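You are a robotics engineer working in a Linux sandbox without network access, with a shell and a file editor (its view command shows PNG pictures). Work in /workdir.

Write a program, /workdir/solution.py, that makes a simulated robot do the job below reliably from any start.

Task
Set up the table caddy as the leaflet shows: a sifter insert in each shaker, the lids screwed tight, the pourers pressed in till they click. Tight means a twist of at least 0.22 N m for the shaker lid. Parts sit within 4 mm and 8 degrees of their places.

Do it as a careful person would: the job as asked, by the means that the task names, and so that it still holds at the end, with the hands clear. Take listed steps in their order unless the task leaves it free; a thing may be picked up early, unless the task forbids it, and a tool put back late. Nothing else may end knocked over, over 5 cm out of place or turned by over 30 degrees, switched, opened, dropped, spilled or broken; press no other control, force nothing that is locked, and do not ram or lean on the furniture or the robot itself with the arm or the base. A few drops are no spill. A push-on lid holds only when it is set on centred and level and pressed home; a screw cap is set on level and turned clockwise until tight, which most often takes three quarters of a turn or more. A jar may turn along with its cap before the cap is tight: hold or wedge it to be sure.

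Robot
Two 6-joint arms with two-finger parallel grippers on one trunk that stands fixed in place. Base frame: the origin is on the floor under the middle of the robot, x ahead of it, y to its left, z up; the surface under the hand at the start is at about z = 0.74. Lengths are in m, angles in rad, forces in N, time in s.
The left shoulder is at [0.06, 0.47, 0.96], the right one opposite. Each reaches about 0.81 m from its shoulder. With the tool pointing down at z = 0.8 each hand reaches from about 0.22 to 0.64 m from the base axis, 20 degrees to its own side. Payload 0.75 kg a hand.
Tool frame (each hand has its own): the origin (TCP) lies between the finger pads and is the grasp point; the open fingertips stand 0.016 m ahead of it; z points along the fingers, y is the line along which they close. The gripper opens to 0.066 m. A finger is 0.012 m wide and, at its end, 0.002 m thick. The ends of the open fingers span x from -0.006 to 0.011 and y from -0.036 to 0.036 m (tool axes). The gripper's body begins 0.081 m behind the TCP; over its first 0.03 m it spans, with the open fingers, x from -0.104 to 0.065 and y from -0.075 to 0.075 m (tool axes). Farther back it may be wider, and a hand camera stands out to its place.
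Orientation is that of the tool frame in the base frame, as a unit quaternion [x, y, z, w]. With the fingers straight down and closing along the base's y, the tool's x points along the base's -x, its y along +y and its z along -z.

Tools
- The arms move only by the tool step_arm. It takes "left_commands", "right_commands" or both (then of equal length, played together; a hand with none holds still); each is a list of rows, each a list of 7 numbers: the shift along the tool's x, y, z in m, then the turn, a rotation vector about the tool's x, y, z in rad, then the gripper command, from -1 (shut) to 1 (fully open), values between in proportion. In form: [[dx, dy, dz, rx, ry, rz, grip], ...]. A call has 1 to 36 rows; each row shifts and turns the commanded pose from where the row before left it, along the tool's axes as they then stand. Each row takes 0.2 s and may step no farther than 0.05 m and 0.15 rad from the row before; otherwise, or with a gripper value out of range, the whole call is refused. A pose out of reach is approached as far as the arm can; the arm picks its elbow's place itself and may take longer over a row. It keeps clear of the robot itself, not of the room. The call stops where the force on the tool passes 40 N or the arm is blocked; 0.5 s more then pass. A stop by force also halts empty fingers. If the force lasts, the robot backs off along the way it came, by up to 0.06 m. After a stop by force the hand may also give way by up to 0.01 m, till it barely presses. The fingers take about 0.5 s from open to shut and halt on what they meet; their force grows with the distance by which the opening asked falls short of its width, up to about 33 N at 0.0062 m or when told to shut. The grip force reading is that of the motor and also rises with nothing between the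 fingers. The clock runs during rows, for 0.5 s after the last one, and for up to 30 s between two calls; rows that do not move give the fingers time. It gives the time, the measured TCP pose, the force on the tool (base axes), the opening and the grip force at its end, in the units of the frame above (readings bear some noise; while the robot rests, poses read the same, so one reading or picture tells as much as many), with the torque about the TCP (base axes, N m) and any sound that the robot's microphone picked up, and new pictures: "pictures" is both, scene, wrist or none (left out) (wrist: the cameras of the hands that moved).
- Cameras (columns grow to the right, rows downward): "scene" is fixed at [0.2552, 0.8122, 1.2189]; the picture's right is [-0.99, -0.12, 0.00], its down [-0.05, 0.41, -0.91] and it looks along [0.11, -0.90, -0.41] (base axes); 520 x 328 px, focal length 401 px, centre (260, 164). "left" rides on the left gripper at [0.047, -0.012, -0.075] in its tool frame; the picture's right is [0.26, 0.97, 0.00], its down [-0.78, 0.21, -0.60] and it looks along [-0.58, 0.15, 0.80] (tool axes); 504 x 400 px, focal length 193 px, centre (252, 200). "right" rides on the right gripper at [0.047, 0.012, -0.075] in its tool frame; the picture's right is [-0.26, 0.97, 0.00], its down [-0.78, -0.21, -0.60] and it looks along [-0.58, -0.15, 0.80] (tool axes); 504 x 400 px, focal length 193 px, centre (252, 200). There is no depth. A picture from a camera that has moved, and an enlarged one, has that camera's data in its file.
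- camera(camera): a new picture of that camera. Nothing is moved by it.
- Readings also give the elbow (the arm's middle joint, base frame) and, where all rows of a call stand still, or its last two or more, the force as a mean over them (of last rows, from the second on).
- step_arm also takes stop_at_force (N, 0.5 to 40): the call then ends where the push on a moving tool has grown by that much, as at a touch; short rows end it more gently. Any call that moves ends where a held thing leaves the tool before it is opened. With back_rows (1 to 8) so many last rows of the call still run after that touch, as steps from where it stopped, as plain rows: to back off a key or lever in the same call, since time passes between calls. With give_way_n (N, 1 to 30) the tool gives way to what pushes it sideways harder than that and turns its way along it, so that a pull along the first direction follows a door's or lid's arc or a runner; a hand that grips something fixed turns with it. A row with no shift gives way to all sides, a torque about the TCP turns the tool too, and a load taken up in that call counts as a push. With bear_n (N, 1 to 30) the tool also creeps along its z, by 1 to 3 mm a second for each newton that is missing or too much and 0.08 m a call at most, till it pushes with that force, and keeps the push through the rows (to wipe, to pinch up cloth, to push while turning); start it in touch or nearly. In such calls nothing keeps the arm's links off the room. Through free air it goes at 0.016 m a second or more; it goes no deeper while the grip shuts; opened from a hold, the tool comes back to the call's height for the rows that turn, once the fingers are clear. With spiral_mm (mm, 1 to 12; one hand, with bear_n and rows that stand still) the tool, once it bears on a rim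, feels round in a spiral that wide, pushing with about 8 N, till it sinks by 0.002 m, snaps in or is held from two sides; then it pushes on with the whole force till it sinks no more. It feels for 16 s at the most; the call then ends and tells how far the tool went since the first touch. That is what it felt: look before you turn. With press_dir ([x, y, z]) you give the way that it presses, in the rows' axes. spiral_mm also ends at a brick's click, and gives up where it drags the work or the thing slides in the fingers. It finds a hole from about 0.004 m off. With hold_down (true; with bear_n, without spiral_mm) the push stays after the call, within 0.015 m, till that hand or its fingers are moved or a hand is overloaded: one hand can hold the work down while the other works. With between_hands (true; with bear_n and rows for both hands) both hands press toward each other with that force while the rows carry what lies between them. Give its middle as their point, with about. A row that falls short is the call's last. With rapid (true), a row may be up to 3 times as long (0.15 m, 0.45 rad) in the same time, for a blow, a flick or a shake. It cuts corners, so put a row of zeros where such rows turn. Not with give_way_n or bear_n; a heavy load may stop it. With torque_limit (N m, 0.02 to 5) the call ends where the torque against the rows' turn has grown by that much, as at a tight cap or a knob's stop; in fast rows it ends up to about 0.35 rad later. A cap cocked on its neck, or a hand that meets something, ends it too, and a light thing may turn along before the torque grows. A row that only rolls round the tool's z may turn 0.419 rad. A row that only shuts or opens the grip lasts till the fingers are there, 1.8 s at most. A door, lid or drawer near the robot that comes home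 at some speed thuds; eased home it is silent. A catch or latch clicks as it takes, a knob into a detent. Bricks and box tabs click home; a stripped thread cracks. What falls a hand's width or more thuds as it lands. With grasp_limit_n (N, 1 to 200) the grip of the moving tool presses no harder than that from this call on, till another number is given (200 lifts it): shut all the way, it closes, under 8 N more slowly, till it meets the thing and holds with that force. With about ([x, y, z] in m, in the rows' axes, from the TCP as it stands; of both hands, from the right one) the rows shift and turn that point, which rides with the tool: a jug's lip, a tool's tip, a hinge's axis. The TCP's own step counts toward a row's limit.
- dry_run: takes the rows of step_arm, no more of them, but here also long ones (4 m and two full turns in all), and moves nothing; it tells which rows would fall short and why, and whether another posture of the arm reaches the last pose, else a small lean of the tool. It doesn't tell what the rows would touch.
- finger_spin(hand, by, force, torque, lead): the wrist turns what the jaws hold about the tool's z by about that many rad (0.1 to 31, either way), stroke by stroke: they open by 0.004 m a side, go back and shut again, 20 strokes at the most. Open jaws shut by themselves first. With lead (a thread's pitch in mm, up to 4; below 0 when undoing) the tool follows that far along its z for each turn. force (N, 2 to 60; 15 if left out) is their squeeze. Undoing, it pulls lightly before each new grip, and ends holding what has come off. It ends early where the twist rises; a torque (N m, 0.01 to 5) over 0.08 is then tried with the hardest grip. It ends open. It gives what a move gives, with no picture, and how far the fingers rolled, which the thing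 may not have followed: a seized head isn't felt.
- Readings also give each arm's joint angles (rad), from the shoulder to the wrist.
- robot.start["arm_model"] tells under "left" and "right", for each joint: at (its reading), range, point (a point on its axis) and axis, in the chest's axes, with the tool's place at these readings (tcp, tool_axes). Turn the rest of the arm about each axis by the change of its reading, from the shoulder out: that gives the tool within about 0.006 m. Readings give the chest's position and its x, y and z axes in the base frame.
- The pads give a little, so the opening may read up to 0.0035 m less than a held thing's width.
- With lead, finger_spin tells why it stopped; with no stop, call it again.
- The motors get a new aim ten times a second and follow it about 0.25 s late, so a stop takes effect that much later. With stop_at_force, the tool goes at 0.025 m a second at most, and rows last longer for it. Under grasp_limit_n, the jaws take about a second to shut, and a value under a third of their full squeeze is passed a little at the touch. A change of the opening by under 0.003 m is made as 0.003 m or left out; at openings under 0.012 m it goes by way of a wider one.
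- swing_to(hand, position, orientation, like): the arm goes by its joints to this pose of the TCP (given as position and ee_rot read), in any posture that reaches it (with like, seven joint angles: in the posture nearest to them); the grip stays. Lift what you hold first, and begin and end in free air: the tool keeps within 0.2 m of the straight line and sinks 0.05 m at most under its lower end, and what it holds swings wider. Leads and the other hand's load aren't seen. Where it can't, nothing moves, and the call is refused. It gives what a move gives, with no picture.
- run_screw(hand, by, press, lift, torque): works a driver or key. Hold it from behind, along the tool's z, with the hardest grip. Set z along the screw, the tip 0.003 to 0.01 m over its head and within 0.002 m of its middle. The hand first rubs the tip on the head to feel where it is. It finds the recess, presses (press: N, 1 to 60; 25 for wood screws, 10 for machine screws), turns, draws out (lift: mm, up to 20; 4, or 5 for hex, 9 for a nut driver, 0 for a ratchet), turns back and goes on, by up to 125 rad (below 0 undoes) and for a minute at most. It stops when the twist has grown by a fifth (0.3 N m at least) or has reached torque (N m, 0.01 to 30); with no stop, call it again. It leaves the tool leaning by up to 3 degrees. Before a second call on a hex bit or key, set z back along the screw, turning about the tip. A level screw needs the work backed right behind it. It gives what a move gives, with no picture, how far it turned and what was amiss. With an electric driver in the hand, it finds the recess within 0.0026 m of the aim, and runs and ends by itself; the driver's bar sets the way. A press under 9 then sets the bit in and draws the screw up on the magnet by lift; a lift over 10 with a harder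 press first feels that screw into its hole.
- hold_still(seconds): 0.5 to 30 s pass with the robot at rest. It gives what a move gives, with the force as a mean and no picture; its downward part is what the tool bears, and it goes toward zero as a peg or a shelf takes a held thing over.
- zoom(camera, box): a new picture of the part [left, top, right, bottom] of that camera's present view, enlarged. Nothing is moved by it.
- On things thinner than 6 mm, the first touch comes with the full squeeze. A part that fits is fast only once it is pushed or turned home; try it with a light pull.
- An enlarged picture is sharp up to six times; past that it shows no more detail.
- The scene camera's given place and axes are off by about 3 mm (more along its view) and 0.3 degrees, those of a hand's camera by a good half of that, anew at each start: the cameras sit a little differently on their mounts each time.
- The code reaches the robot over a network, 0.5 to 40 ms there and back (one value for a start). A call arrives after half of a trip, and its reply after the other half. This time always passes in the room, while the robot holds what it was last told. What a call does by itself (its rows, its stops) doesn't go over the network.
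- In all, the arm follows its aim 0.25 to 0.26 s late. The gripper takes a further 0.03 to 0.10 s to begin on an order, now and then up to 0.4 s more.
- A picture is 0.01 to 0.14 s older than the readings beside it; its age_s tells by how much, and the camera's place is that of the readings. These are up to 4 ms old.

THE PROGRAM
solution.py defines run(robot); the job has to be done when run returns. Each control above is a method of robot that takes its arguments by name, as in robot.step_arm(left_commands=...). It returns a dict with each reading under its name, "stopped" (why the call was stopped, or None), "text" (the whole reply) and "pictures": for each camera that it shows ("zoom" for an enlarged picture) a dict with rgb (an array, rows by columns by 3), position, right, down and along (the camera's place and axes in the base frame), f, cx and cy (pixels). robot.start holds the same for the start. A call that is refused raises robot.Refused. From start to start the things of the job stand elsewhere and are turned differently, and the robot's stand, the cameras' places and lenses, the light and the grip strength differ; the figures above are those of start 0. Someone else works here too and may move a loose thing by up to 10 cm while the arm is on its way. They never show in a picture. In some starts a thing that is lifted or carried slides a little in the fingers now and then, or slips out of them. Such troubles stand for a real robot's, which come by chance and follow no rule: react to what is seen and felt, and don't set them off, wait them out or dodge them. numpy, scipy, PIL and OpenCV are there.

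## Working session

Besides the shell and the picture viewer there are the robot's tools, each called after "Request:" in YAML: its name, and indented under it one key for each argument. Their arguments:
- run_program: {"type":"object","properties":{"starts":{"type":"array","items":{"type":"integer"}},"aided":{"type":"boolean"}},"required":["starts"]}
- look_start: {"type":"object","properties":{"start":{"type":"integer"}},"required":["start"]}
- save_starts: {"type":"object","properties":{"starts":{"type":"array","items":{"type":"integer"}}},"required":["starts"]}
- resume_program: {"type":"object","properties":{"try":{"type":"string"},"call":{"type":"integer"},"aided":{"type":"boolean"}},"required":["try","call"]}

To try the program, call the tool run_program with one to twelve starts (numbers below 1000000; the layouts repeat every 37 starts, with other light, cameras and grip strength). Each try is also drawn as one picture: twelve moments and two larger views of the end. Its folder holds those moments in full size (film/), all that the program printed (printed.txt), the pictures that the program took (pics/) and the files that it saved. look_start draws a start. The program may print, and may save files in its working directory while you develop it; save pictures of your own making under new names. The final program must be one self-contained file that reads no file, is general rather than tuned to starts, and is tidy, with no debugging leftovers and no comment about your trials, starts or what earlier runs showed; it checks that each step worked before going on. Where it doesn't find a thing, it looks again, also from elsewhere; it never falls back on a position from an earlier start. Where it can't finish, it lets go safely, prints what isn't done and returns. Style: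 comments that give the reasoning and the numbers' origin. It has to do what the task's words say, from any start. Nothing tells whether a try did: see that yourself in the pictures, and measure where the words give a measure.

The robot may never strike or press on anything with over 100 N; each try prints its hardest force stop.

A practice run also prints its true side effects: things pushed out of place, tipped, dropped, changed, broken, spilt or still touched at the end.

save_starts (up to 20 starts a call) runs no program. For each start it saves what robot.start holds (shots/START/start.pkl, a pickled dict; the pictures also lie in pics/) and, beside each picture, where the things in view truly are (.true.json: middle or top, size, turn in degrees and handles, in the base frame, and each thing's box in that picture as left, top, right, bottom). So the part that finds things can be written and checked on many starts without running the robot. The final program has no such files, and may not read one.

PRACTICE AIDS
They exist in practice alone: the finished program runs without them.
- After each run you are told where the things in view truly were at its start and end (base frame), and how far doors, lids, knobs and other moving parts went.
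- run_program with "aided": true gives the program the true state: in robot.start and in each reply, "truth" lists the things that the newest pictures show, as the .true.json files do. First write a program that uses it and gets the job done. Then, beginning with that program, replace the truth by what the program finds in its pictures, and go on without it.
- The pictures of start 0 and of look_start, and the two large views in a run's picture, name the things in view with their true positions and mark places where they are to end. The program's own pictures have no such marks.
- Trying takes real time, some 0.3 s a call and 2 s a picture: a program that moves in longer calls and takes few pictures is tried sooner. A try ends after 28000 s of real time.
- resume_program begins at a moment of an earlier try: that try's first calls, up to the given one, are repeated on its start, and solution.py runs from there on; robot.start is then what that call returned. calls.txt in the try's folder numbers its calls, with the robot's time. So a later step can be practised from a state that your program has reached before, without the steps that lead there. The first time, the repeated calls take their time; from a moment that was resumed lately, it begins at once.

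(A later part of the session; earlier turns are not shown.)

View /workdir/m.png

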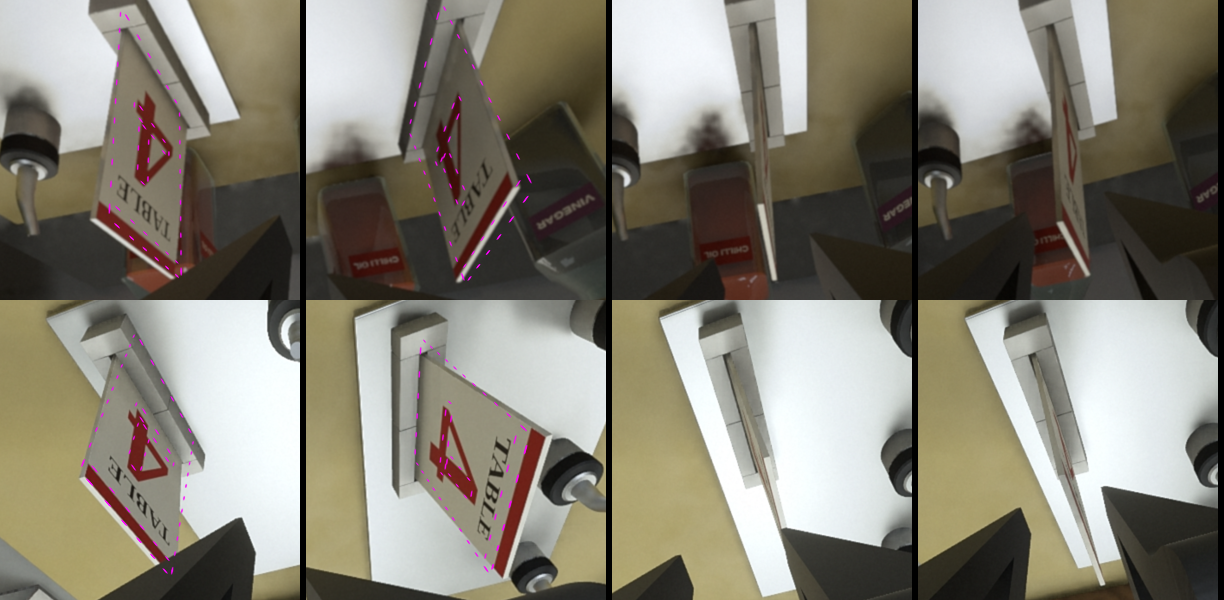

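```bash
cd /workdir; wc -l src/*.py; ls runs | tail -20
```

```text
   114 src/10_geometry.py
    80 src/20_kinematics.py
   176 src/25_arm.py
   142 src/30_views.py
   162 src/40_calibration.py
   260 src/50_shapes.py
    70 src/55_kinds.py
   164 src/58_world.py
   145 src/60_finding.py
    82 src/61_watching.py
   148 src/62_hand.py
    57 src/63_routes.py
   245 src/64_planning.py
   528 src/70_job.py
  2373 total
034_start71
034_start73
035_start5
036_start0
037_start46
037_start71
037_start73
038_start46
039_start111
039_start112
039_start113
039_start114
039_start115
039_start116
039_start117
039_start118
039_start119
039_start120
039_start121
039_start122
```

```bash
cd /workdir; cat src/70_job.py
```

```text
# ---------------------------------------------------------------- the job
# Where each hand looks from: x, y counted outward, z, then its yaw, lean and the lean's heading.
# All of them are 0.1 m or more above the tallest part, and show each spot from several sides.
SURVEY = [(0.46, 0.30, 1.03, -1.4, 0, 0), (0.44, 0.12, 0.99, -0.7, 0.2, 0.8), (0.33, 0.16, 1.05, 0, 0, 0),
          (0.27, 0.28, 1.0, 0, 0.5, 0), (0.33, 0.45, 1.0, -1.0, 0.5, -1.0), (0.45, 0.46, 1.0, -1.7, 0.4, -1.7),
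          (0.55, 0.46, 1.0, -0.9, 0.5, -0.9), (0.52, 0.48, 1.02, 0, 0.3, 0), (0.56, 0.29, 1.0, 0, 0.45, 0),
          (0.48, 0.13, 1.0, 0, 0.4, 0), (0.52, 0.22, 1.0, 0.9, 0.45, 0.9), (0.36, 0.12, 1.0, 1.0, 0.5, 1.0),
          (0.33, 0.05, 0.98, 0.4, 0.4, 0.3), (0.42, 0.10, 0.99, 1.3, 0.25, 1.5), (0.47, 0.08, 0.98, 2.5, 0.45, 0.5),
          (0.63, 0.31, 1.0, 2.8, 0.3, 0.2)]
PARKING = (0.25, 0.48, 1.08)
# N m. Brisk strokes end at SNUG; a slow push then has to reach the 0.22 asked for, with a margin.
SNUG, TIGHT = 0.2, 0.26
THREAD_PITCH, THREAD_LENGTH = 0.003, 0.006  # a lid takes two turns
POURER_PLAY = 0.004  # a loose pourer stands this far above its place


class Mishap(Exception):
    """Something was not as planned. What has been learnt is in the world, to plan anew from."""


class Job:
    def __init__(self, robot):
        self.arms = [Arm(robot, name) for name in ("left", "right")]
        self.world, self.surveys, self.looked_again = None, 0, False
        self.lost = self.trouble = None  # a part to search for, and what last went wrong

    # -------- moving through free air

    def move(self, arm, goal):
        if arm.adrift:
            arm.fix_aim()
        way = [(goal, 1.0)]
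        if self.world:
            body = hand_points(max(arm.opening, arm.gap))
            if arm.load:
                body = np.vstack([body, apply(inv(arm.hold), body_points(arm.load.kind))])
            way = route(arm, self.world.heights(arm.load), arm.goal, goal, body)
        note("way", len(way), [s for _, s in way])  #D
        for T, speed in way:
            arm.travel(T, speed)

    def park(self, arm):
        T = side_pose(arm, *PARKING)
        if norm(between(arm.goal, T)) > 0.05:
            self.move(arm, T)

    def go(self, arm, goal):
        self.park(next(other for other in self.arms if other is not arm))
        self.move(arm, goal)

    # -------- finding things

    def wide_look(self, arm, T):
        """The whole picture, and its upper quarters enlarged: the fingers fill the lower ones."""
        arm.opening = FULL_GAP
        self.go(arm, T)
        arm.rest()
        return [arm.look(), arm.look((0, 0, 0.5, 0.5)), arm.look((0.5, 0, 1, 0.5))]

    def survey(self):
        """The board lies to the right of the robot's middle, so the outer poses are shifted that way.
        Each new survey turns the hands a little, to see what the last one could not."""
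        turn, views = (0, -0.35, 0.35)[self.surveys % 3], []
        self.surveys += 1
        for arm, (x, y, z, yaw, *lean) in itertools.product(self.arms, SURVEY):
            T = side_pose(arm, x, y + 0.03 * arm.side * (y > 0.2), z, yaw + turn, *lean)
            if not turn or np.isfinite(strain(arm, T)):
                views += self.wide_look(arm, T)
        return views

    def look_round(self, target, radius, count):
        views = []
        for arm, T in viewpoints(self.arms, self.world.heights(), target, count, 0.17 + 0.5 * radius):
            arm.opening = FULL_GAP
            self.go(arm, T)
            arm.rest()
            views.append(arm.look_at(target, radius))
        return views

    def get_to_know(self):
        for arm in self.arms:
            arm.errors = np.zeros_like(arm.errors)
        views = self.survey()
        found = calibrate(views[::3], self.arms)
        if found is None:
            raise Mishap("the caddy is not to be seen")
        for view in views:
            view.T = view.true_pose()
        world = World(found[1], found[0])
        world.tray, world.leaflet = find_tray(views[::3], world), find_leaflet(views[::3], world)
        if world.tray is None:
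            raise Mishap("the tray is not to be seen")
        self.world = world
        self.complete(views)

    def complete(self, views):
        """Finds the parts that are lacking in a survey, with a closer look at faint sightings."""
        world = self.world
        known, world.doubts = list(world.parts), []
        for match, kind, middle in find_parts(views, world)[:6]:
            if kind in world.lacking:
                note("faint", kind.name, match, middle)  #D
                find_parts(self.look_round(middle, 0.07, 3), world, middle, 0.03)
        world.holders += [(p.kind, p.pose) for p in world.of(*HOLDERS) if p not in known and p.pose[2, 2] > 0.99]
        note("found", len(world.parts), [k.name for k in world.lacking])  #D

    def search(self, part):
        """For a part that is not where it was: first nearby, as it may have been moved by 0.1 m."""
        world = self.world
        world.parts.remove(part)
        known, middle = list(world.parts), np.r_[part.middle[:2], BOARD_Z + 0.02]
        world.doubts = [level(ring(0.14) + middle[:2], BOARD_Z + part.kind.height)]
        views = [view for arm, T in viewpoints(self.arms, world.heights(), middle + UP * part.kind.height, 4)
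                 for view in self.wide_look(arm, T)]
        world.doubts = []
        find_parts(views, world, middle, 0.16)
        if part.kind in world.lacking:
            self.complete(self.survey())
        for found in world.of(part.kind):
            if found not in known:
                note("REFOUND", found.kind.name, found.middle, found.middle - part.middle, found.pose[2, 2])  #D
                if norm(found.middle - part.middle) < 0.01:
                    found.trusted, found.failed = True, part.failed

    # -------- close looks

    def close_look(self, arm, part):
        arm.rest()
        return [arm.look_at(part.middle, part.kind.radius + 0.012)]

    def close_looks(self, arm, part):
        """The card stands edge-on to the hand that grips it, so it is also seen from either side."""
        here, views = arm.goal, []
        if part.kind is CARD:
            poses = here @ pose([[0, 0.08, 0], [0, -0.08, 0]])
            for T in poses[np.isfinite(effort(arm, self.world.heights(), poses, arm.opening))]:
                self.move(arm, T)
                views += self.close_look(arm, part)
            self.move(arm, here)
        return views + self.close_look(arm, part)

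    def confirm(self, part, views):
        """Measures a part anew from close by."""
        match, T = locate_part(self.world, part, views)
        note("confirm", part.kind.name, match, between(part.pose, T) * DEG)  #D
        if match > 0.6 * part.kind.sure:
            part.pose = T
        elif not (part.trusted or self.world.on_caddy(part.pose)):
            self.lost = part
            raise Mishap(f"the {part.kind.name} has moved")

    def check_hold(self, arm):
        """Measures how the part lies in the fingers. Returns whether it has slid or pivoted."""
        part, before = arm.load, arm.hold
        arm.rest()
        if arm.gap < NO_GAP:
            raise Mishap(f"the {part.kind.name} has slipped out")
        view = arm.look_at(apply(arm.load_pose, part.kind.middle), part.kind.radius + 0.012)
        match, hold = locate_held(arm, view)
        note("held", match, between(inv(arm.hold), inv(hold)) * DEG, arm.gap)  #D
        if match < part.kind.sure:
            match, hold = max((match + 0.08, hold), locate_held(arm, view, 2.5), key=lambda f: f[0])
            note("held wide", match, between(inv(arm.hold), inv(hold)) * DEG)  #D
        if match > 0.7 * part.kind.sure and part.kind is not CARD:  # which shows only its edge
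            arm.hold = hold
        part.pose = arm.load_pose
        change = between(before, arm.hold)
        return norm(change[:3]) > 0.005 or norm(change[3:]) > 0.12

    def sight(self, arm, T):
        """Measures the caddy anew. Returns a pose that rides on it, as it lies for this arm."""
        world, local = self.world, inv(self.world.caddy) @ T
        arm.rest()
        views = [arm.look()]
        match, caddy = locate_caddy(world, views, T[:3, 3])
        note("caddy", match, between(T, caddy @ local) * DEG)  #D
        if match < 0.4:
            match, caddy = max((match + 0.1, caddy), find_caddy(world, views, T[:3, 3]), key=lambda f: f[0])
            note("caddy wide", match, between(T, caddy @ local) * DEG)  #D
        if match < 0.35:
            return T
        world.move_caddy(caddy)
        if norm((caddy @ local - T)[:3, 3]) > 0.02:
            raise Mishap("the caddy has moved")
        return caddy @ local

    def inspect(self, arm, part, doubtful=False):
        """Checks that a part sits in its place, to the task's 4 mm and 8 degrees. One picture may be
        off by as much, so a doubt is settled from three more sides. Returns its pose if it sits badly."""
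        seen = copy.copy(part)
        seen.pose = self.sight(arm, part.pose)
        match, error = seating_error(self.world, seen, self.close_looks(arm, part))
        note("SEATED", part.kind.name, part.seat.name, match, error * DEG)  #D
        if doubtful or match < 0.8 * part.kind.sure or norm(error[:3]) > 0.005 or norm(error[3:]) > 0.12:
            match, error = seating_error(self.world, part, self.look_round(part.middle, part.kind.radius + 0.02, 3))
            note("AGAIN", match, error * DEG)  #D
            if match < 0.5 * part.kind.sure:
                self.lost = part
                raise Mishap(f"the {part.kind.name} is not in its place")
            if norm(error[:3]) > 0.004 or norm(error[3:]) > 0.14:
                return nudged(pose(part.middle), error) @ pose(-part.middle) @ part.pose
        return None

    # -------- taking and putting

    def reach(self, arm, T, width):
        """The last stretch to a grasp, slowly; then the fingers shut."""
        arm.engaged, arm.width = True, width
        arm.line(backed(T, 0.012), step=0.008)
        arm.trim()
        arm.line(T, step=0.005)
        note("at", between(T, arm.pose) * DEG)  #D
        arm.grip(0)
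        arm.rest()
        note("grip", arm.gap, width, between(T, arm.pose) * DEG)  #D

    def lift(self, arm):
        """Out of a holder or a pocket, which are 0.02 m deep at most."""
        arm.line(shifted(arm.goal, UP * 0.028), step=0.007)
        arm.engaged = False

    def let_go(self, arm):
        """The hand first stops pushing, so that it does not spring against the part as it opens."""
        arm.load = None
        arm.line(arm.pose)
        arm.grip(max(opening_for(arm.width), arm.opening))
        self.draw_back(arm)

    def draw_back(self, arm):
        T, arm.engaged = arm.goal, False
        arm.line(backed(T, 0.015), step=0.008)
        arm.line(backed(T, STAND_OFF), step=0.02)

    def fetch(self, leg):
        arm, part = leg.arm, leg.part
        arm.opening = opening_for(leg.width)
        self.go(arm, backed(part.pose @ leg.hold, STAND_OFF))
        views = self.close_looks(arm, part)
        self.confirm(part, views)
        heights = self.world.heights(part, *(part.seat.under if part.seat else []))
        if not np.isfinite(effort(arm, heights, (part.pose @ leg.hold)[None], arm.opening, (0, 0.02, 0.045))):
            raise Mishap(f"the {part.kind.name} needs another grasp")
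        arm.engaged, arm.width = True, leg.width
        arm.line(backed(part.pose @ leg.hold, 0.03), step=0.015)
        arm.trim()
        self.confirm(part, views + self.close_look(arm, part))
        part.failed.append(part.pose @ leg.hold)  # until it is known to have worked
        self.reach(arm, part.pose @ leg.hold, leg.width)
        if not grips(part.kind, leg.width, arm.gap):
            part.trusted = False
            raise Mishap(f"the fingers missed the {part.kind.name}")
        arm.load, arm.hold = part, leg.hold
        part.seat, part.done, part.turned, part.failed, part.trusted = None, False, 0.0, [], False
        self.lift(arm)

    def set_down(self, arm, goal):
        part = arm.load
        sunk = part.kind in HOLDERS or (self.world.on_caddy(goal) and goal[2, 3] < CADDY_Z - 0.01)
        self.go(arm, shifted(goal, UP * (0.025 + 0.02 * sunk)) @ arm.hold)
        arm.trim()
        if self.check_hold(arm) and not self.has_room(arm, [goal]):
            raise Mishap(f"the {part.kind.name} has slid in the fingers")
        if self.world.on_caddy(goal):
            goal = self.sight(arm, goal)
        arm.engaged = True
        arm.line(shifted(goal, UP * (0.008 + 0.018 * sunk)) @ arm.hold, step=0.008)
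        arm.trim()
        try:
            arm.line(shifted(goal, -UP * 0.002) @ arm.hold, step=0.004)
        except Stopped:
            pass  # it has landed early
        note("down", between(goal, arm.load_pose) * DEG)  #D
        part.pose = shifted(goal, (arm.load_pose - goal)[:3, 3] * [1, 1, 0])
        self.let_go(arm)
        self.confirm(part, self.close_looks(arm, part))

    def has_room(self, arm, poses, *without):
        heights = self.world.heights(arm.load, *without)
        return np.isfinite(effort(arm, heights, np.array(poses) @ arm.hold, opening_for(arm.width))).all()

    def set_aside(self, arm):
        """Frees a hand, with the part upright if that can be done, or else tilted as it is held."""
        part = arm.load
        heights = self.world.heights(part)
        held = arm.load_pose[:3, :3]
        for stance in (None, [R @ held for R in turned(2 * np.pi, 12)]):
            poses = put_downs(self.world, heights, part.kind, stance)
            if stance is None:
                count = round(2 * np.pi / part.kind.period) if part.kind.period else 12
                poses = np.vstack([poses @ pose(R=R) for R in turned(2 * np.pi, count)])
            cost = effort(arm, heights, poses @ arm.hold, opening_for(arm.width), (0, 0.03, STAND_OFF))
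            if np.isfinite(cost).any():
                return self.set_down(arm, poses[(cost + 5 * norm(poses[:, :3, 3] - part.middle)).argmin()])
        raise Mishap(f"there is no room to set the {part.kind.name} down")

    def ease_in(self, arm, seat, mouth):
        """Returns the mouth as it was felt if the part has gone in, else None."""
        inside, dip, past = EASING[seat.kind][2:]
        way, deep = np.sign(inside), seat.depth - POURER_PLAY * (seat.kind is POURER)

        def at(share, slide, rise, aside=0.0):
            return shifted(tipped(seat, arm, share, slide, rise, mouth), mouth[:3, 1] * aside) @ arm.hold

        def offset():
            return (arm.load_pose - mouth)[:3, 3]

        arm.engaged = True
        arm.line(at(1, -inside, 0.006), step=0.006)
        arm.trim()
        arm.line(at(1, -inside, -dip), step=0.004)
        note(" dip", between(arm.goal, arm.pose) * DEG)  #D
        if seat.kind is CARD:  # its slot is too narrow to be sure of, so the corner feels across it
            for aside in (0.0015, -0.0015, 0.003, -0.003):
                if arm.pose[2, 3] - arm.goal[2, 3] < 0.002:
                    break
                arm.line(at(1, -inside, -dip, aside), step=0.001)
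                note(" sweep", between(arm.goal, arm.pose) * DEG)  #D
            mouth = shifted(mouth, mouth[:3, 1] * (offset() @ mouth[:3, 1]))
        arm.line(at(1, way * past, -dip), step=0.002)
        arm.line(at(0, way * past * 0.6, -dip - 0.003), step=0.003)
        note(" up", offset() * 1e3)  #D
        # The wall has shown where the mouth is; the part goes down with a little play from it.
        mouth = shifted(mouth, offset() * [1, 1, 0] - low_side(seat, arm) * way * 0.0007)
        for depth in sorted({min(deep, 0.011), deep}):  # a part that is caught is not forced
            T = shifted(mouth, -UP * depth)
            arm.line(T @ arm.hold, step=0.004)
            note(" in", offset() * 1e3, arm.reply[arm.name + "_ft_force"])  #D
            if -offset()[2] < depth - 0.0035 and seat.kind is not CARD:  # a turn to and fro frees it
                arm.line(*(T @ pose(R=rot_z(a)) @ arm.hold for a in (0.06, -0.06, 0)), step=0.004)
                note(" wiggle", offset() * 1e3)  #D
            if -offset()[2] < depth * 0.75 - 0.003:
                return None
        return mouth

    def click_home(self, arm, T):
        """A pourer snaps in at about 14 N. Returns whether it has."""
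        for force in (4, 10, 16, 22, 28):
            clicked = arm.clicks
            try:
                arm.press(T, force)
            except Stopped:
                break
            note(" press", force, between(T, arm.pose) * DEG, arm.reply.get("heard"))  #D
            if clicked:
                break
        return arm.clicks > 0

    def put_in(self, arm, seat, goal):
        part, turn = arm.load, inv(seat.pose) @ goal
        for attempt in range(3):
            hover = tipped(seat, arm, rise=0.022, mouth=seat.mouth @ turn) @ arm.hold
            if attempt:
                self.lift(arm)
                arm.line(hover, step=0.008)
            else:
                self.go(arm, hover)
            arm.trim()
            if self.check_hold(arm) and not self.has_room(arm, [seat.pose @ turn, tipped(seat, arm) @ turn], *seat.under):
                raise Mishap(f"the {part.kind.name} has slid in the fingers")
            arm.clicks = 0
            mouth = self.ease_in(arm, seat, self.sight(arm, seat.mouth @ turn))
            if mouth is not None:
                break
        else:
            raise Mishap(f"the {part.kind.name} does not go in")
        # A pourer that only waits here is still turned wrongly, and stays loose.
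        part.done = part.kind is not POURER or bool(
            turn[0, 0] > 0.99 and self.click_home(arm, shifted(mouth, -UP * seat.depth) @ arm.hold))
        part.pose, part.seat = shifted(seat.pose @ turn, UP * POURER_PLAY * (not part.done)), seat
        self.let_go(arm)
        astray = self.inspect(arm, part) if part.done else None
        if astray is not None and part.kind is not POURER:  # which would now lift its cruet along
            part.pose, part.done = astray, False
            raise Mishap(f"the {part.kind.name} sits badly")

    def tighten(self, lid):
        """Stroke by stroke; the square pocket keeps the shaker from turning along."""
        arm, holds = twist_plan(self.world, self.arms, lid)
        if arm is None:
            raise Mishap("no hand can turn the lid")
        stroke, push = np.arange(1, 2 * len(holds) - 1) * np.pi / 24, np.arange(1, 13) * np.pi / 96
        note("twist", arm.name, stroke[-1], holds[0, 2, 2])  #D

        def sunk(more):
            return min(THREAD_PITCH * (lid.turned + more) / (2 * np.pi), THREAD_LENGTH)

        def at(angle, more=0.0):
            return pose(top[:3, 3] - UP * sunk(more), rot_z(-angle) @ top[:3, :3]) @ holds[0]

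        arm.opening = LID_OPENING
        self.go(arm, backed(lid.pose @ holds[0], STAND_OFF))
        top = shifted(self.sight(arm, lid.pose), UP * sunk(0))
        arm.engaged, arm.width = True, GRASPS[LID].width[0]
        arm.line(backed(at(0), 0.02), step=0.015)
        arm.trim()
        arm.line(at(0), step=0.006)
        snug, snugs = False, 0
        while True:
            arm.trim()
            arm.grip(0)
            if not grips(LID, arm.width, arm.gap):
                raise Mishap("the fingers missed the lid")
            held = arm.pose
            stopped = arm.twist([at(a, a) for a in (push if snug else stroke)], TIGHT if snug else SNUG)
            angle = wrap(heading(at(0)[:, 1]) - heading(arm.pose[:, 1]) - 1) + 1
            drift = norm(((arm.pose - held) @ inv(holds[0]))[:2, 3])
            lid.pose = shifted(lid.pose, UP * (sunk(0) - sunk(angle)))
            lid.turned += angle
            note(" stroke", angle, lid.turned, snug, stopped, arm.gap, drift * 1e3, between(at(angle), arm.pose) * DEG, arm.reply[arm.name + "_torque"][2])  #D
            if drift > 0.006:
                raise Mishap("the lid drags the hand aside")
            arm.grip(LID_OPENING)
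            # Weak fingers may slip before the slow push is felt; brisk strokes overshoot, and so do as well.
            snugs += stopped
            if (snug and stopped) or snugs > 3 or lid.turned > 7 * np.pi:
                break
            snug = stopped
            arm.line(*[at(a) for a in np.linspace(angle, 0, int(abs(angle) / 0.125) + 2)])
        self.draw_back(arm)
        note("TIGHT", lid.turned, snugs)  #D
        lid.pose, lid.tight = shifted(lid.pose, UP * (sunk(0) - THREAD_LENGTH)), True
        doubtful = not 3 * np.pi < lid.turned < 6 * np.pi
        astray = self.inspect(arm, lid, doubtful)
        if doubtful and astray is not None:
            lid.pose, lid.done, lid.tight = astray, False, False
            raise Mishap("the lid has not taken the thread")

    def slide_caddy(self):
        plan = slide_plan(self.world, self.arms)
        if plan is None:
            return
        shift, arm, T, width = plan
        note("SLIDE", arm.name, shift, T[:3, 3])  #D
        arm.opening = opening_for(width)
        self.go(arm, backed(T, STAND_OFF))
        T = self.sight(arm, T)
        self.reach(arm, T, width)
        if not grips(None, width, arm.gap):
            raise Mishap("the fingers missed the caddy's wall")
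        hold = inv(self.world.caddy) @ arm.pose
        goal = arm.pose[:3, 3] + shift
        for _ in range(3):  # the soft arm lags behind its aim
            miss = (goal - arm.pose[:3, 3]) * [1, 1, 0]
            if norm(miss) > 0.003:
                arm.line(shifted(arm.goal, miss), step=0.004)
                self.world.move_caddy(arm.pose @ inv(hold))
                note(" slid", (goal - arm.pose[:3, 3]) * 1e3, arm.reply[arm.name + "_ft_force"])  #D
        self.let_go(arm)
        self.sight(arm, self.world.caddy)

    # -------- the whole

    def recover(self):
        """Frees the hands, and finds what has been lost."""
        for arm in self.arms:
            if arm.load:
                arm.grip(0)
                arm.load.pose = arm.load_pose
                if arm.gap < NO_GAP:
                    self.lost, arm.load = arm.load, None
            if arm.engaged:
                arm.engaged = False
                if arm.load:
                    self.lift(arm)
                else:
                    self.let_go(arm)
            if arm.load:
                self.set_aside(arm)
        if self.lost:
            part, self.lost = self.lost, None
            self.search(part)

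    def advance(self, seats):
        """One move towards finishing these seats. Returns whether there was one."""
        world = self.world
        loose = [s.occupant for s in seats if s.filled and not s.finished]
        if loose:
            self.tighten(loose[0])
            return True
        empty = [s for s in seats if not s.filled and (s.below is None or s.below.filled)]
        leg = Planner(world, self.arms).next_leg([(p, s) for s in empty for p in world.of(s.kind) if not p.done])
        if leg is None:
            if empty and not self.looked_again:  # a part may be lacking, or things may stand otherwise than known
                views, self.looked_again = self.survey(), True
                world.parts = [p for p in world.parts if world.on_caddy(p.pose) or p.kind not in [s.kind for s in empty]]
                self.complete(views)
                return True
            return False
        note("LEG", leg.part.kind.name, leg.arm.name, leg.cost, leg.width, apply(leg.hold, UP * PAD)[2], np.arctan2(-leg.hold[2, 0], -leg.hold[2, 2]), leg.part.middle, leg.seat and leg.seat.name, leg.goal[:3, 3])  #D
        self.fetch(leg)
        if leg.seat:
            self.put_in(leg.arm, leg.seat, leg.goal)
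        else:
            self.set_down(leg.arm, leg.goal)
        return True

    def persist(self, times, action, *args):
        """Repeats an action while it has more to do or goes wrong, so many times at most."""
        for _ in range(times):
            try:
                self.recover()
                checkpoint(self)  #D
                if not action(*args):
                    return
            except (Mishap, Stopped) as trouble:
                note("TROUBLE", str(trouble))  #D
                self.trouble = str(trouble)

    def work(self):
        if self.world is None:
            self.persist(3, self.get_to_know)
        for seats in self.world.steps if self.world else []:
            self.looked_again = False
            if seats[0].kind in (SHAKERS[0], POT) and not all(s.filled for s in seats):
                self.persist(2, self.slide_caddy)
            self.persist(4 * len(seats) + 6, self.advance, seats)
        for arm in self.arms:
            self.persist(3, self.park, arm)
        if self.world is None:
            print(f"Nothing is done: {self.trouble}.")
            return
        left = [s.name if s.below is None else f"{s.kind.name} of the {s.name}"
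                for seats in self.world.steps for s in seats if not s.finished]
        print("Not done: " + ", ".join(left) + "." if left else "The caddy is set up.")


def run(robot):
    Job(robot).work()
```

```bash
cd /workdir; cat src/10_geometry.py src/25_arm.py src/30_views.py
```

```text
import copy
import functools
import itertools

import cv2
import numpy as np
from scipy.sparse.csgraph import dijkstra
from scipy.spatial.transform import Rotation

# ---------------------------------------------------------------- geometry
# A pose is a 4 x 4 matrix in the base frame. Lengths are in m, angles in rad.

UP = np.array([0.0, 0.0, 1.0])
DOWN = np.diag([-1.0, 1.0, -1.0])  # fingers down, closing along the base's y


def rot_about(axis, a):
    """Turns about the x, y or z axis, for one angle or for many."""
    i, j = (axis + 1) % 3, (axis + 2) % 3
    R = np.zeros(np.shape(a) + (3, 3))
    R[..., axis, axis], R[..., j, i] = 1, np.sin(a)
    R[..., i, i] = R[..., j, j] = np.cos(a)
    R[..., i, j] = -R[..., j, i]
    return R


rot_x, rot_y, rot_z = (functools.partial(rot_about, axis) for axis in range(3))


def rot(vector):
    return cv2.Rodrigues(np.array(vector, float))[0]


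def rotvec(R):
    return Rotation.from_matrix(R).as_rotvec()


def pose(p=(0, 0, 0), R=None):
    T = np.zeros(np.shape(p)[:-1] + (4, 4))
    T[..., :3, :3], T[..., :3, 3], T[..., 3, 3] = np.eye(3) if R is None else R, p, 1
    return T


def inv(T):
    return pose(-T[:3, :3].T @ T[:3, 3], T[:3, :3].T)


def apply(T, points):
    return np.asarray(points) @ T[:3, :3].T + T[:3, 3]


def shifted(T, by):
    return pose(T[:3, 3] + by, T[:3, :3])


def nudged(T, twist):
    """T shifted by twist[:3] and turned about its origin by twist[3:], in base axes."""
    return pose(T[:3, 3] + twist[:3], rot(twist[3:]) @ T[:3, :3])


def between(A, B):
    """The twist that nudges A into B."""
    return np.r_[B[:3, 3] - A[:3, 3], rotvec(B[:3, :3] @ A[:3, :3].T)]


def norm(v):
    return np.linalg.norm(v, axis=-1)


def unit(v):
    return v / (norm(v)[..., None] + 1e-12)


def wrap(a, period=2 * np.pi):
    return (a + period / 2) % period - period / 2


def heading(v):
    return np.arctan2(v[1], v[0])


def compass(a):
    return np.array([np.cos(a), np.sin(a), 0.0])


def tool_axes(yaw, lean=0.0, towards=0.0):
    """Fingers down and turned by yaw, their tips then swung by lean towards a heading."""
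    return rot(compass(towards - np.pi / 2) * lean) @ rot_z(yaw) @ DOWN


def grid(*axes):
    return np.stack(np.meshgrid(*axes, indexing="ij"), -1).reshape(-1, len(axes))


def span(half, step):
    """Evenly spaced values from -half to half, zero among them."""
    n = int(round(half / step))
    return np.arange(-n, n + 1) * step


def robust_fit(residual, sigma, scale, x=None, rounds=4):
    """Gauss-Newton with Cauchy weights; the unknowns are held near zero by their sigma.

    Returns the unknowns, the last residuals and the unknowns' covariance."""
    sigma = np.asarray(sigma, float)
    u = np.zeros(len(sigma)) if x is None else x / sigma
    r = residual(u * sigma)
    J = np.array([(residual((u + 1e-3 * e) * sigma) - r) / 1e-3 for e in np.eye(len(u))]).T
    for _ in range(rounds):
        w = 1 / (scale ** 2 + r ** 2)
        H = (J.T * w) @ J + np.eye(len(u))
        u = u - np.linalg.solve(H, J.T @ (w * r) + u)
        r = residual(u * sigma)
    return u * sigma, r, np.linalg.inv(H) * np.outer(sigma, sigma)
# ---------------------------------------------------------------- moving an arm
FULL_GAP, NO_GAP = 0.066, 0.0004  # shut on the card, the gap reads 0.001
# A soft joint rests BIAS short of its aim from gravity, and BAND more from friction in the
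# way that it last moved (rad, found by stepping each joint to and fro).
BIAS = np.array([0.0, -0.017, -0.006, 0.0, -0.002, 0.0])
BAND = np.array([0.002, 0.012, 0.005, 0.003, 0.003, 0.002])
STIFFNESS = np.array([120, 280, 250, 45, 110, 20.0])  # N m per rad, from pressing on the table


class Stopped(Exception):
    """A move ended early: it met something, or the held thing left the fingers."""


class Arm(Kinematics):
    """Moves one arm to true poses. It keeps track of the commanded pose, `aim`."""

    def __init__(self, robot, name):
        super().__init__(name, robot.start)
        self.robot = robot
        self.reply = robot.start
        self.aim = self.read_pose(self.reply)
        self.target = self.joints  # where the joints are meant to be
        self.lead, self.way = BIAS.copy(), np.zeros(6)  # aim minus target, and the last way
        self.opening = FULL_GAP
        self.adrift = True  # whether the aim is only roughly known
        self.engaged = False  # whether the fingers, or their load, are down among things
        self.clicks = 0
        self.load, self.hold, self.width = None, None, 0.0  # the held part, the tool in its frame, its width

    @property
    def joints(self):
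        return self.inverse(self.read_pose(self.reply))

    @property
    def pose(self):
        return self.true_pose(self.joints)

    @property
    def gap(self):
        return self.reply[self.name + "_finger_gap"]

    @property
    def goal(self):
        """Where the tool is meant to be."""
        return self.true_pose(self.target)

    @property
    def load_pose(self):
        return self.pose @ inv(self.hold)

    def true_pose(self, q):
        return self.forward(q + self.offsets(q))

    def joints_for(self, T):
        q = self.inverse(T)
        if not np.isfinite(q).all():
            raise Stopped("out of reach")
        return q - self.offsets(q - self.errors[:6])

    def rows_to(self, T):
        """Rows from the aim to T, split to keep within 0.05 m and 0.15 rad each."""
        start, twist = self.aim, between(self.aim, T)
        count = int(max(norm(twist[:3]) / 0.049, norm(twist[3:]) / 0.149)) + 1
        rows = []
        for k in range(1, count + 1):
            goal = nudged(start, twist * k / count)
            step = inv(self.aim) @ goal
            rows.append([*step[:3, 3].tolist(), *rotvec(step[:3, :3]).tolist(),
                         2 * float(self.opening) / FULL_GAP - 1])
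            self.aim = goal
        return rows

    def send(self, rows, **options):
        for k in range(0, len(rows), 36):
            try:
                self.reply = self.robot.step_arm(**{self.name + "_commands": rows[k:k + 36]},
                                                 pictures="none", **options)
                why = self.reply["stopped"] or ("out of reach" in self.reply["text"] and "out of reach")
                self.clicks += "snap" in str(self.reply.get("heard"))
            except self.robot.Refused as refusal:
                why = str(refusal)
            if why:
                self.take_over()
                raise Stopped(why)

    def take_over(self):
        """After a stop or one of the robot's own skills, it goes on from where the tool is."""
        self.target = self.joints
        self.aim = self.forward(self.target + self.lead)
        self.adrift = True

    def follow(self, path, **options):
        """Goes through these joint places, leading each joint by its friction."""
        rows = []
        for q in path:
            way = np.where(abs(q - self.target) > 0.0007, np.sign(q - self.target), self.way)
            self.lead = np.where(way == self.way, self.lead, BIAS + way * BAND)
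            self.target, self.way = q, way
            rows += self.rows_to(self.forward(q + self.lead))
        self.send(rows, **options)

    def line_path(self, start, T, step):
        twist = between(start, T)
        count = int(max(norm(twist[:3]) / step, norm(twist[3:]) / min(0.13, 8 * step))) + 1
        return [self.joints_for(nudged(start, twist * k / count)) for k in range(1, count + 1)]

    def line(self, *poses, step=0.03, **options):
        """Straight lines through these true poses, `step` m in each 0.2 s."""
        path = []
        for start, T in zip((self.goal,) + poses, poses):
            path += self.line_path(start, T, step)
        self.follow(path, **options)

    def trim(self):
        """After a move in free air: what each joint still misses goes into its lead."""
        usual = BIAS + self.way * BAND
        self.lead = np.clip(self.lead + 0.6 * (self.target - self.joints), usual - 0.012, usual + 0.012)

    def press(self, T, force):
        """Aims past a pose by as much as the joints give under a downward force, so that the
        tool pushes straight and does not drift sideways."""
        q = self.target = self.joints_for(T)
        sink = (self.forward(q)[2, 3] - self.forward(q + 1e-4 * np.eye(6))[:, 2, 3]) / 1e-4
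        self.send(self.rows_to(self.forward(q + self.lead + sink * force / STIFFNESS)))

    def twist(self, poses, torque):
        """Turns through these poses, one in each 0.2 s. Returns whether this torque ended it."""
        try:
            self.follow([self.joints_for(T) for T in poses], torque_limit=torque)
        except Stopped as why:
            if "torque" not in str(why):
                raise
            return True
        return False

    def grip(self, opening):
        self.opening = float(np.clip(opening, 0, FULL_GAP))
        self.send(self.rows_to(self.aim))

    def fix_aim(self):
        """The robot's own joint move, here to where the tool already is, makes the aim known again."""
        aim = self.forward(self.target + BIAS)
        try:
            self.reply = self.robot.swing_to(hand=self.name, position=aim[:3, 3].tolist(),
                                             orientation=Rotation.from_matrix(aim[:3, :3]).as_quat().tolist(),
                                             like=list(self.reply[self.name + "_joint angles"]))
        except self.robot.Refused:
            return
        self.aim, self.way, self.lead, self.adrift = aim, np.zeros(6), BIAS.copy(), False

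    def travel(self, T, speed=1.0):
        """Along a straight line in joint space; at full speed the tool makes 0.2 m a second."""
        start, goal = self.target, self.joints_for(T)
        probe = self.forward(np.linspace(start, goal, 9))
        twists = np.array([between(a, b) for a, b in zip(probe, probe[1:])])
        count = int(8 * max(norm(twists[:, :3]).max() / 0.04, norm(twists[:, 3:]).max() / 0.135) / speed) + 1
        self.follow(np.linspace(start, goal, count + 1)[1:])

    def rest(self):
        """Lets the arm come to rest, since a picture is up to 0.14 s older than its readings."""
        self.reply = self.robot.hold_still(seconds=0.5)

    def look(self, box=None):
        """A picture of this hand's camera, or of a box in it (as shares of its size), enlarged."""
        if box is None:
            return View(self.robot.camera(camera=self.name)["pictures"][self.name], self, self.reply)
        box = np.round(np.tile(self.frame, 2) * box).astype(int).tolist()
        return View(self.robot.zoom(camera=self.name, box=box)["pictures"]["zoom"], self, self.reply)

    def look_at(self, point, radius):
        """A picture enlarged to a ball round a point."""
        x, y, z = apply(inv(self.pose @ self.mount @ self.remount()), point)
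        z = max(z, 0.02)
        half = np.clip(self.focal * radius * norm([x, y, z]) / z ** 2 / self.frame[1], 1 / 12, 1 / 2)
        middle = np.clip(self.focal * np.array([x, y]) / z / self.frame + 0.5, half, 1 - half)
        return self.look(np.r_[middle - half, middle + half])
# ---------------------------------------------------------------- pictures

def camera_pose(picture):
    u, _, v = np.linalg.svd(np.array([picture["right"], picture["down"], picture["along"]]).T)
    return pose(picture["position"], u @ v)


# The corners of one finger in tool axes, y counted from its pad, as the hand cameras show it.
FINGER = np.array([[x * s, y, z] for s in (1, -1) for x, y, z in
                   [(0.007, 0, 0.016), (0.007, 0.004, 0.016), (0.018, 0.002, -0.056),
                    (0.016, 0.036, -0.05)]])


FINGER_MOUNT = np.array([[x * s, y, z] for s in (1, -1) for x, y, z in
                         [(0.019, 0.003, -0.056), (0.019, 0.003, -0.07), (0.02, 0.018, -0.047),
                          (0.02, 0.05, -0.047), (0.02, 0.05, -0.07)]])


def sample(image, uv, nearest=False):
    """The image's values at pixel places (..., 2); zero outside."""
    n = uv.size // 2
    flat = np.zeros((-(-max(n, 1) // 1024) * 1024, 2), np.float32)  # remap wants short rows
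    flat[:n] = uv.reshape(-1, 2)
    out = cv2.remap(image, flat.reshape(-1, 1024, 2), None,
                    cv2.INTER_NEAREST if nearest else cv2.INTER_LINEAR)
    return out.reshape(len(flat), -1)[:n].reshape(uv.shape[:-1] + image.shape[2:])


def tones(rgb):
    """Red over green, green over blue and lightness, all as logarithms: a surface keeps the
    first two, and a step keeps all three, in bright and in dim light."""
    c = np.log(rgb.astype(np.float32) + 8)
    return c @ np.array([[1, 0, 1 / 3], [-1, 1, 1 / 3], [0, -1, 1 / 3]], np.float32)


def colour_cast(pictures):
    """Most of the room is grey, so the commonest colour in a camera's pictures is its cast."""
    c = np.vstack([tones(cv2.blur(rgb, (5, 5))[::4, ::4]).reshape(-1, 3) for rgb in pictures])
    c = c[(c[:, 2] > 4.2) & (c[:, 2] < 5.4), :2]
    cast = np.median(c, 0)
    for _ in range(5):
        cast = c[norm(c - cast) < 0.08].mean(0)
    return np.r_[cast, 0].astype(np.float32)


class View:
    """A picture with its camera. `free` is 0 where the camera's own fingers are."""

    def __init__(self, picture, kin=None, reply=None):
        self.rgb = cv2.GaussianBlur(np.asarray(picture["rgb"], np.uint8), (0, 0), 0.6)  # less grain
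        self.small = tones(cv2.pyrDown(cv2.pyrDown(self.rgb)))
        self.f = picture["f"]
        self.centre = np.array([picture["cx"], picture["cy"]]) - 0.5  # pixel middles are whole
        self.given = self.T = camera_pose(picture)
        self.kin = kin
        self.free = np.ones(self.rgb.shape[:2], np.uint8)
        if kin:
            self.joints = kin.read_joints(reply)
            self.T = self.true_pose()
            self.mask_fingers(reply[kin.name + "_finger_gap"])

    def copy(self):
        twin = copy.copy(self)
        twin.free = self.free.copy()
        return twin

    def true_pose(self, errors=None):
        return self.kin.correction(self.joints, errors) @ self.given @ self.kin.remount(errors)

    def mask_fingers(self, gap):
        camera = self.kin.mount @ self.kin.remount()
        for side in (1, -1):
            for part in (FINGER, FINGER_MOUNT):
                uv = self.project((part + [0, gap / 2, 0]) * [1, side, 1], camera)
                hull = cv2.convexHull(np.clip(uv, -3e4, 3e4).astype(np.int32))
                cv2.fillConvexPoly(self.free, hull, 0)
        margin = 2 * int(0.02 * self.f) + 1  # 2 mm at the fingertips, for the mount's error
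        self.free = cv2.erode(self.free, np.ones((margin, margin), np.uint8))

    @property
    def eye(self):
        return self.T[:3, 3]

    def project(self, points, T=None):
        T = self.T if T is None else T
        X = (points - T[:3, 3]) @ T[:3, :3]
        return self.f * X[..., :2] / np.maximum(X[..., 2:], 1e-4) + self.centre

    def rays(self, uv):
        xy = (np.asarray(uv, float) - self.centre) / self.f
        return np.concatenate([xy, np.ones_like(xy[..., :1])], -1) @ self.T[:3, :3].T

    def on_level(self, uv, z):
        d = self.rays(uv)
        return self.eye + d * (z - self.eye[2]) / np.minimum(d[..., 2:], -1e-3)

    def sees(self, points):
        return sample(self.free, self.project(points), True) > 0

    def pixel_size(self, point):
        return max((point - self.eye) @ self.T[:3, 2], 0.02) / self.f

    def colours(self, uv):
        return tones(sample(self.rgb, uv)) - self.kin.cast

    def snap(self, points, outward, along, reach, tone=0, towards=None):
        """Looks for each model edge within `reach` pixels across it.

        tone tells whether its inside is darker (-1) or lighter (1); or `towards` is the way
        that the colour steps going outward. With neither, any step counts.
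        Returns the pixels found, the edges' normals there and the steps' strengths."""
        uv = self.project(points)
        t = unit(self.project(points + 1e-3 * along) - uv)
        n = np.stack([t[:, 1], -t[:, 0]], 1)
        n *= np.sign(((self.project(points + 1e-3 * outward) - uv) * n).sum(1))[:, None]
        pitch = max(0.5, reach / 10)
        s = span(reach + 3 * pitch, pitch)
        line = uv[:, None] + n[:, None] * s[:, None]
        rgb = sum(np.float32(sample(self.rgb, line + k * pitch * t[:, None])) for k in (-2, 0, 2)) / 3
        d, plain = (c[:, 4:] + c[:, 3:-1] - c[:, 1:-3] - c[:, :-4] for c in (tones(rgb), rgb))
        if towards is None:
            tone = np.reshape(tone, (-1, 1))
            step = (norm(d[..., :2]) + np.where(tone, -tone * d[..., 2], abs(d[..., 2]))) / 2
        else:
            step = d @ towards / 2
        s = s[2:-2]
        k = (step * np.exp(-0.5 * (s / reach) ** 2))[:, 1:-1].argmax(1) + 1
        strength = step[np.arange(len(k)), k]
        # Logarithms draw a blurred edge towards its dark side, so the plain values place it.
        plain = (plain * plain[np.arange(len(k)), k][:, None]).sum(-1)
        k = np.where(abs(s - s[k][:, None]) < 1.2 + pitch, plain, -1)[:, 1:-1].argmax(1) + 1
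        a, b, c = (plain[np.arange(len(k)), k + j] for j in (-1, 0, 1))
        offset = s[k] + pitch * np.clip((a - c) / np.minimum(2 * (a - 2 * b + c), -1e-6), -1, 1)
        clear = sample(self.free, line[:, ::3], True).min(1) > 0
        return uv + n * offset[:, None], n, strength * clear


def sharpest(views, points, count):
    """For each view and point: whether it is among the few that show the point largest."""
    size = np.array([v.sees(points) * v.f / norm(points - v.eye) for v in views])
    limit = np.sort(size, 0)[-min(count, len(views))]
    return (size >= np.maximum(limit, 0.3 * size.max(0))) & (size > 0)
```

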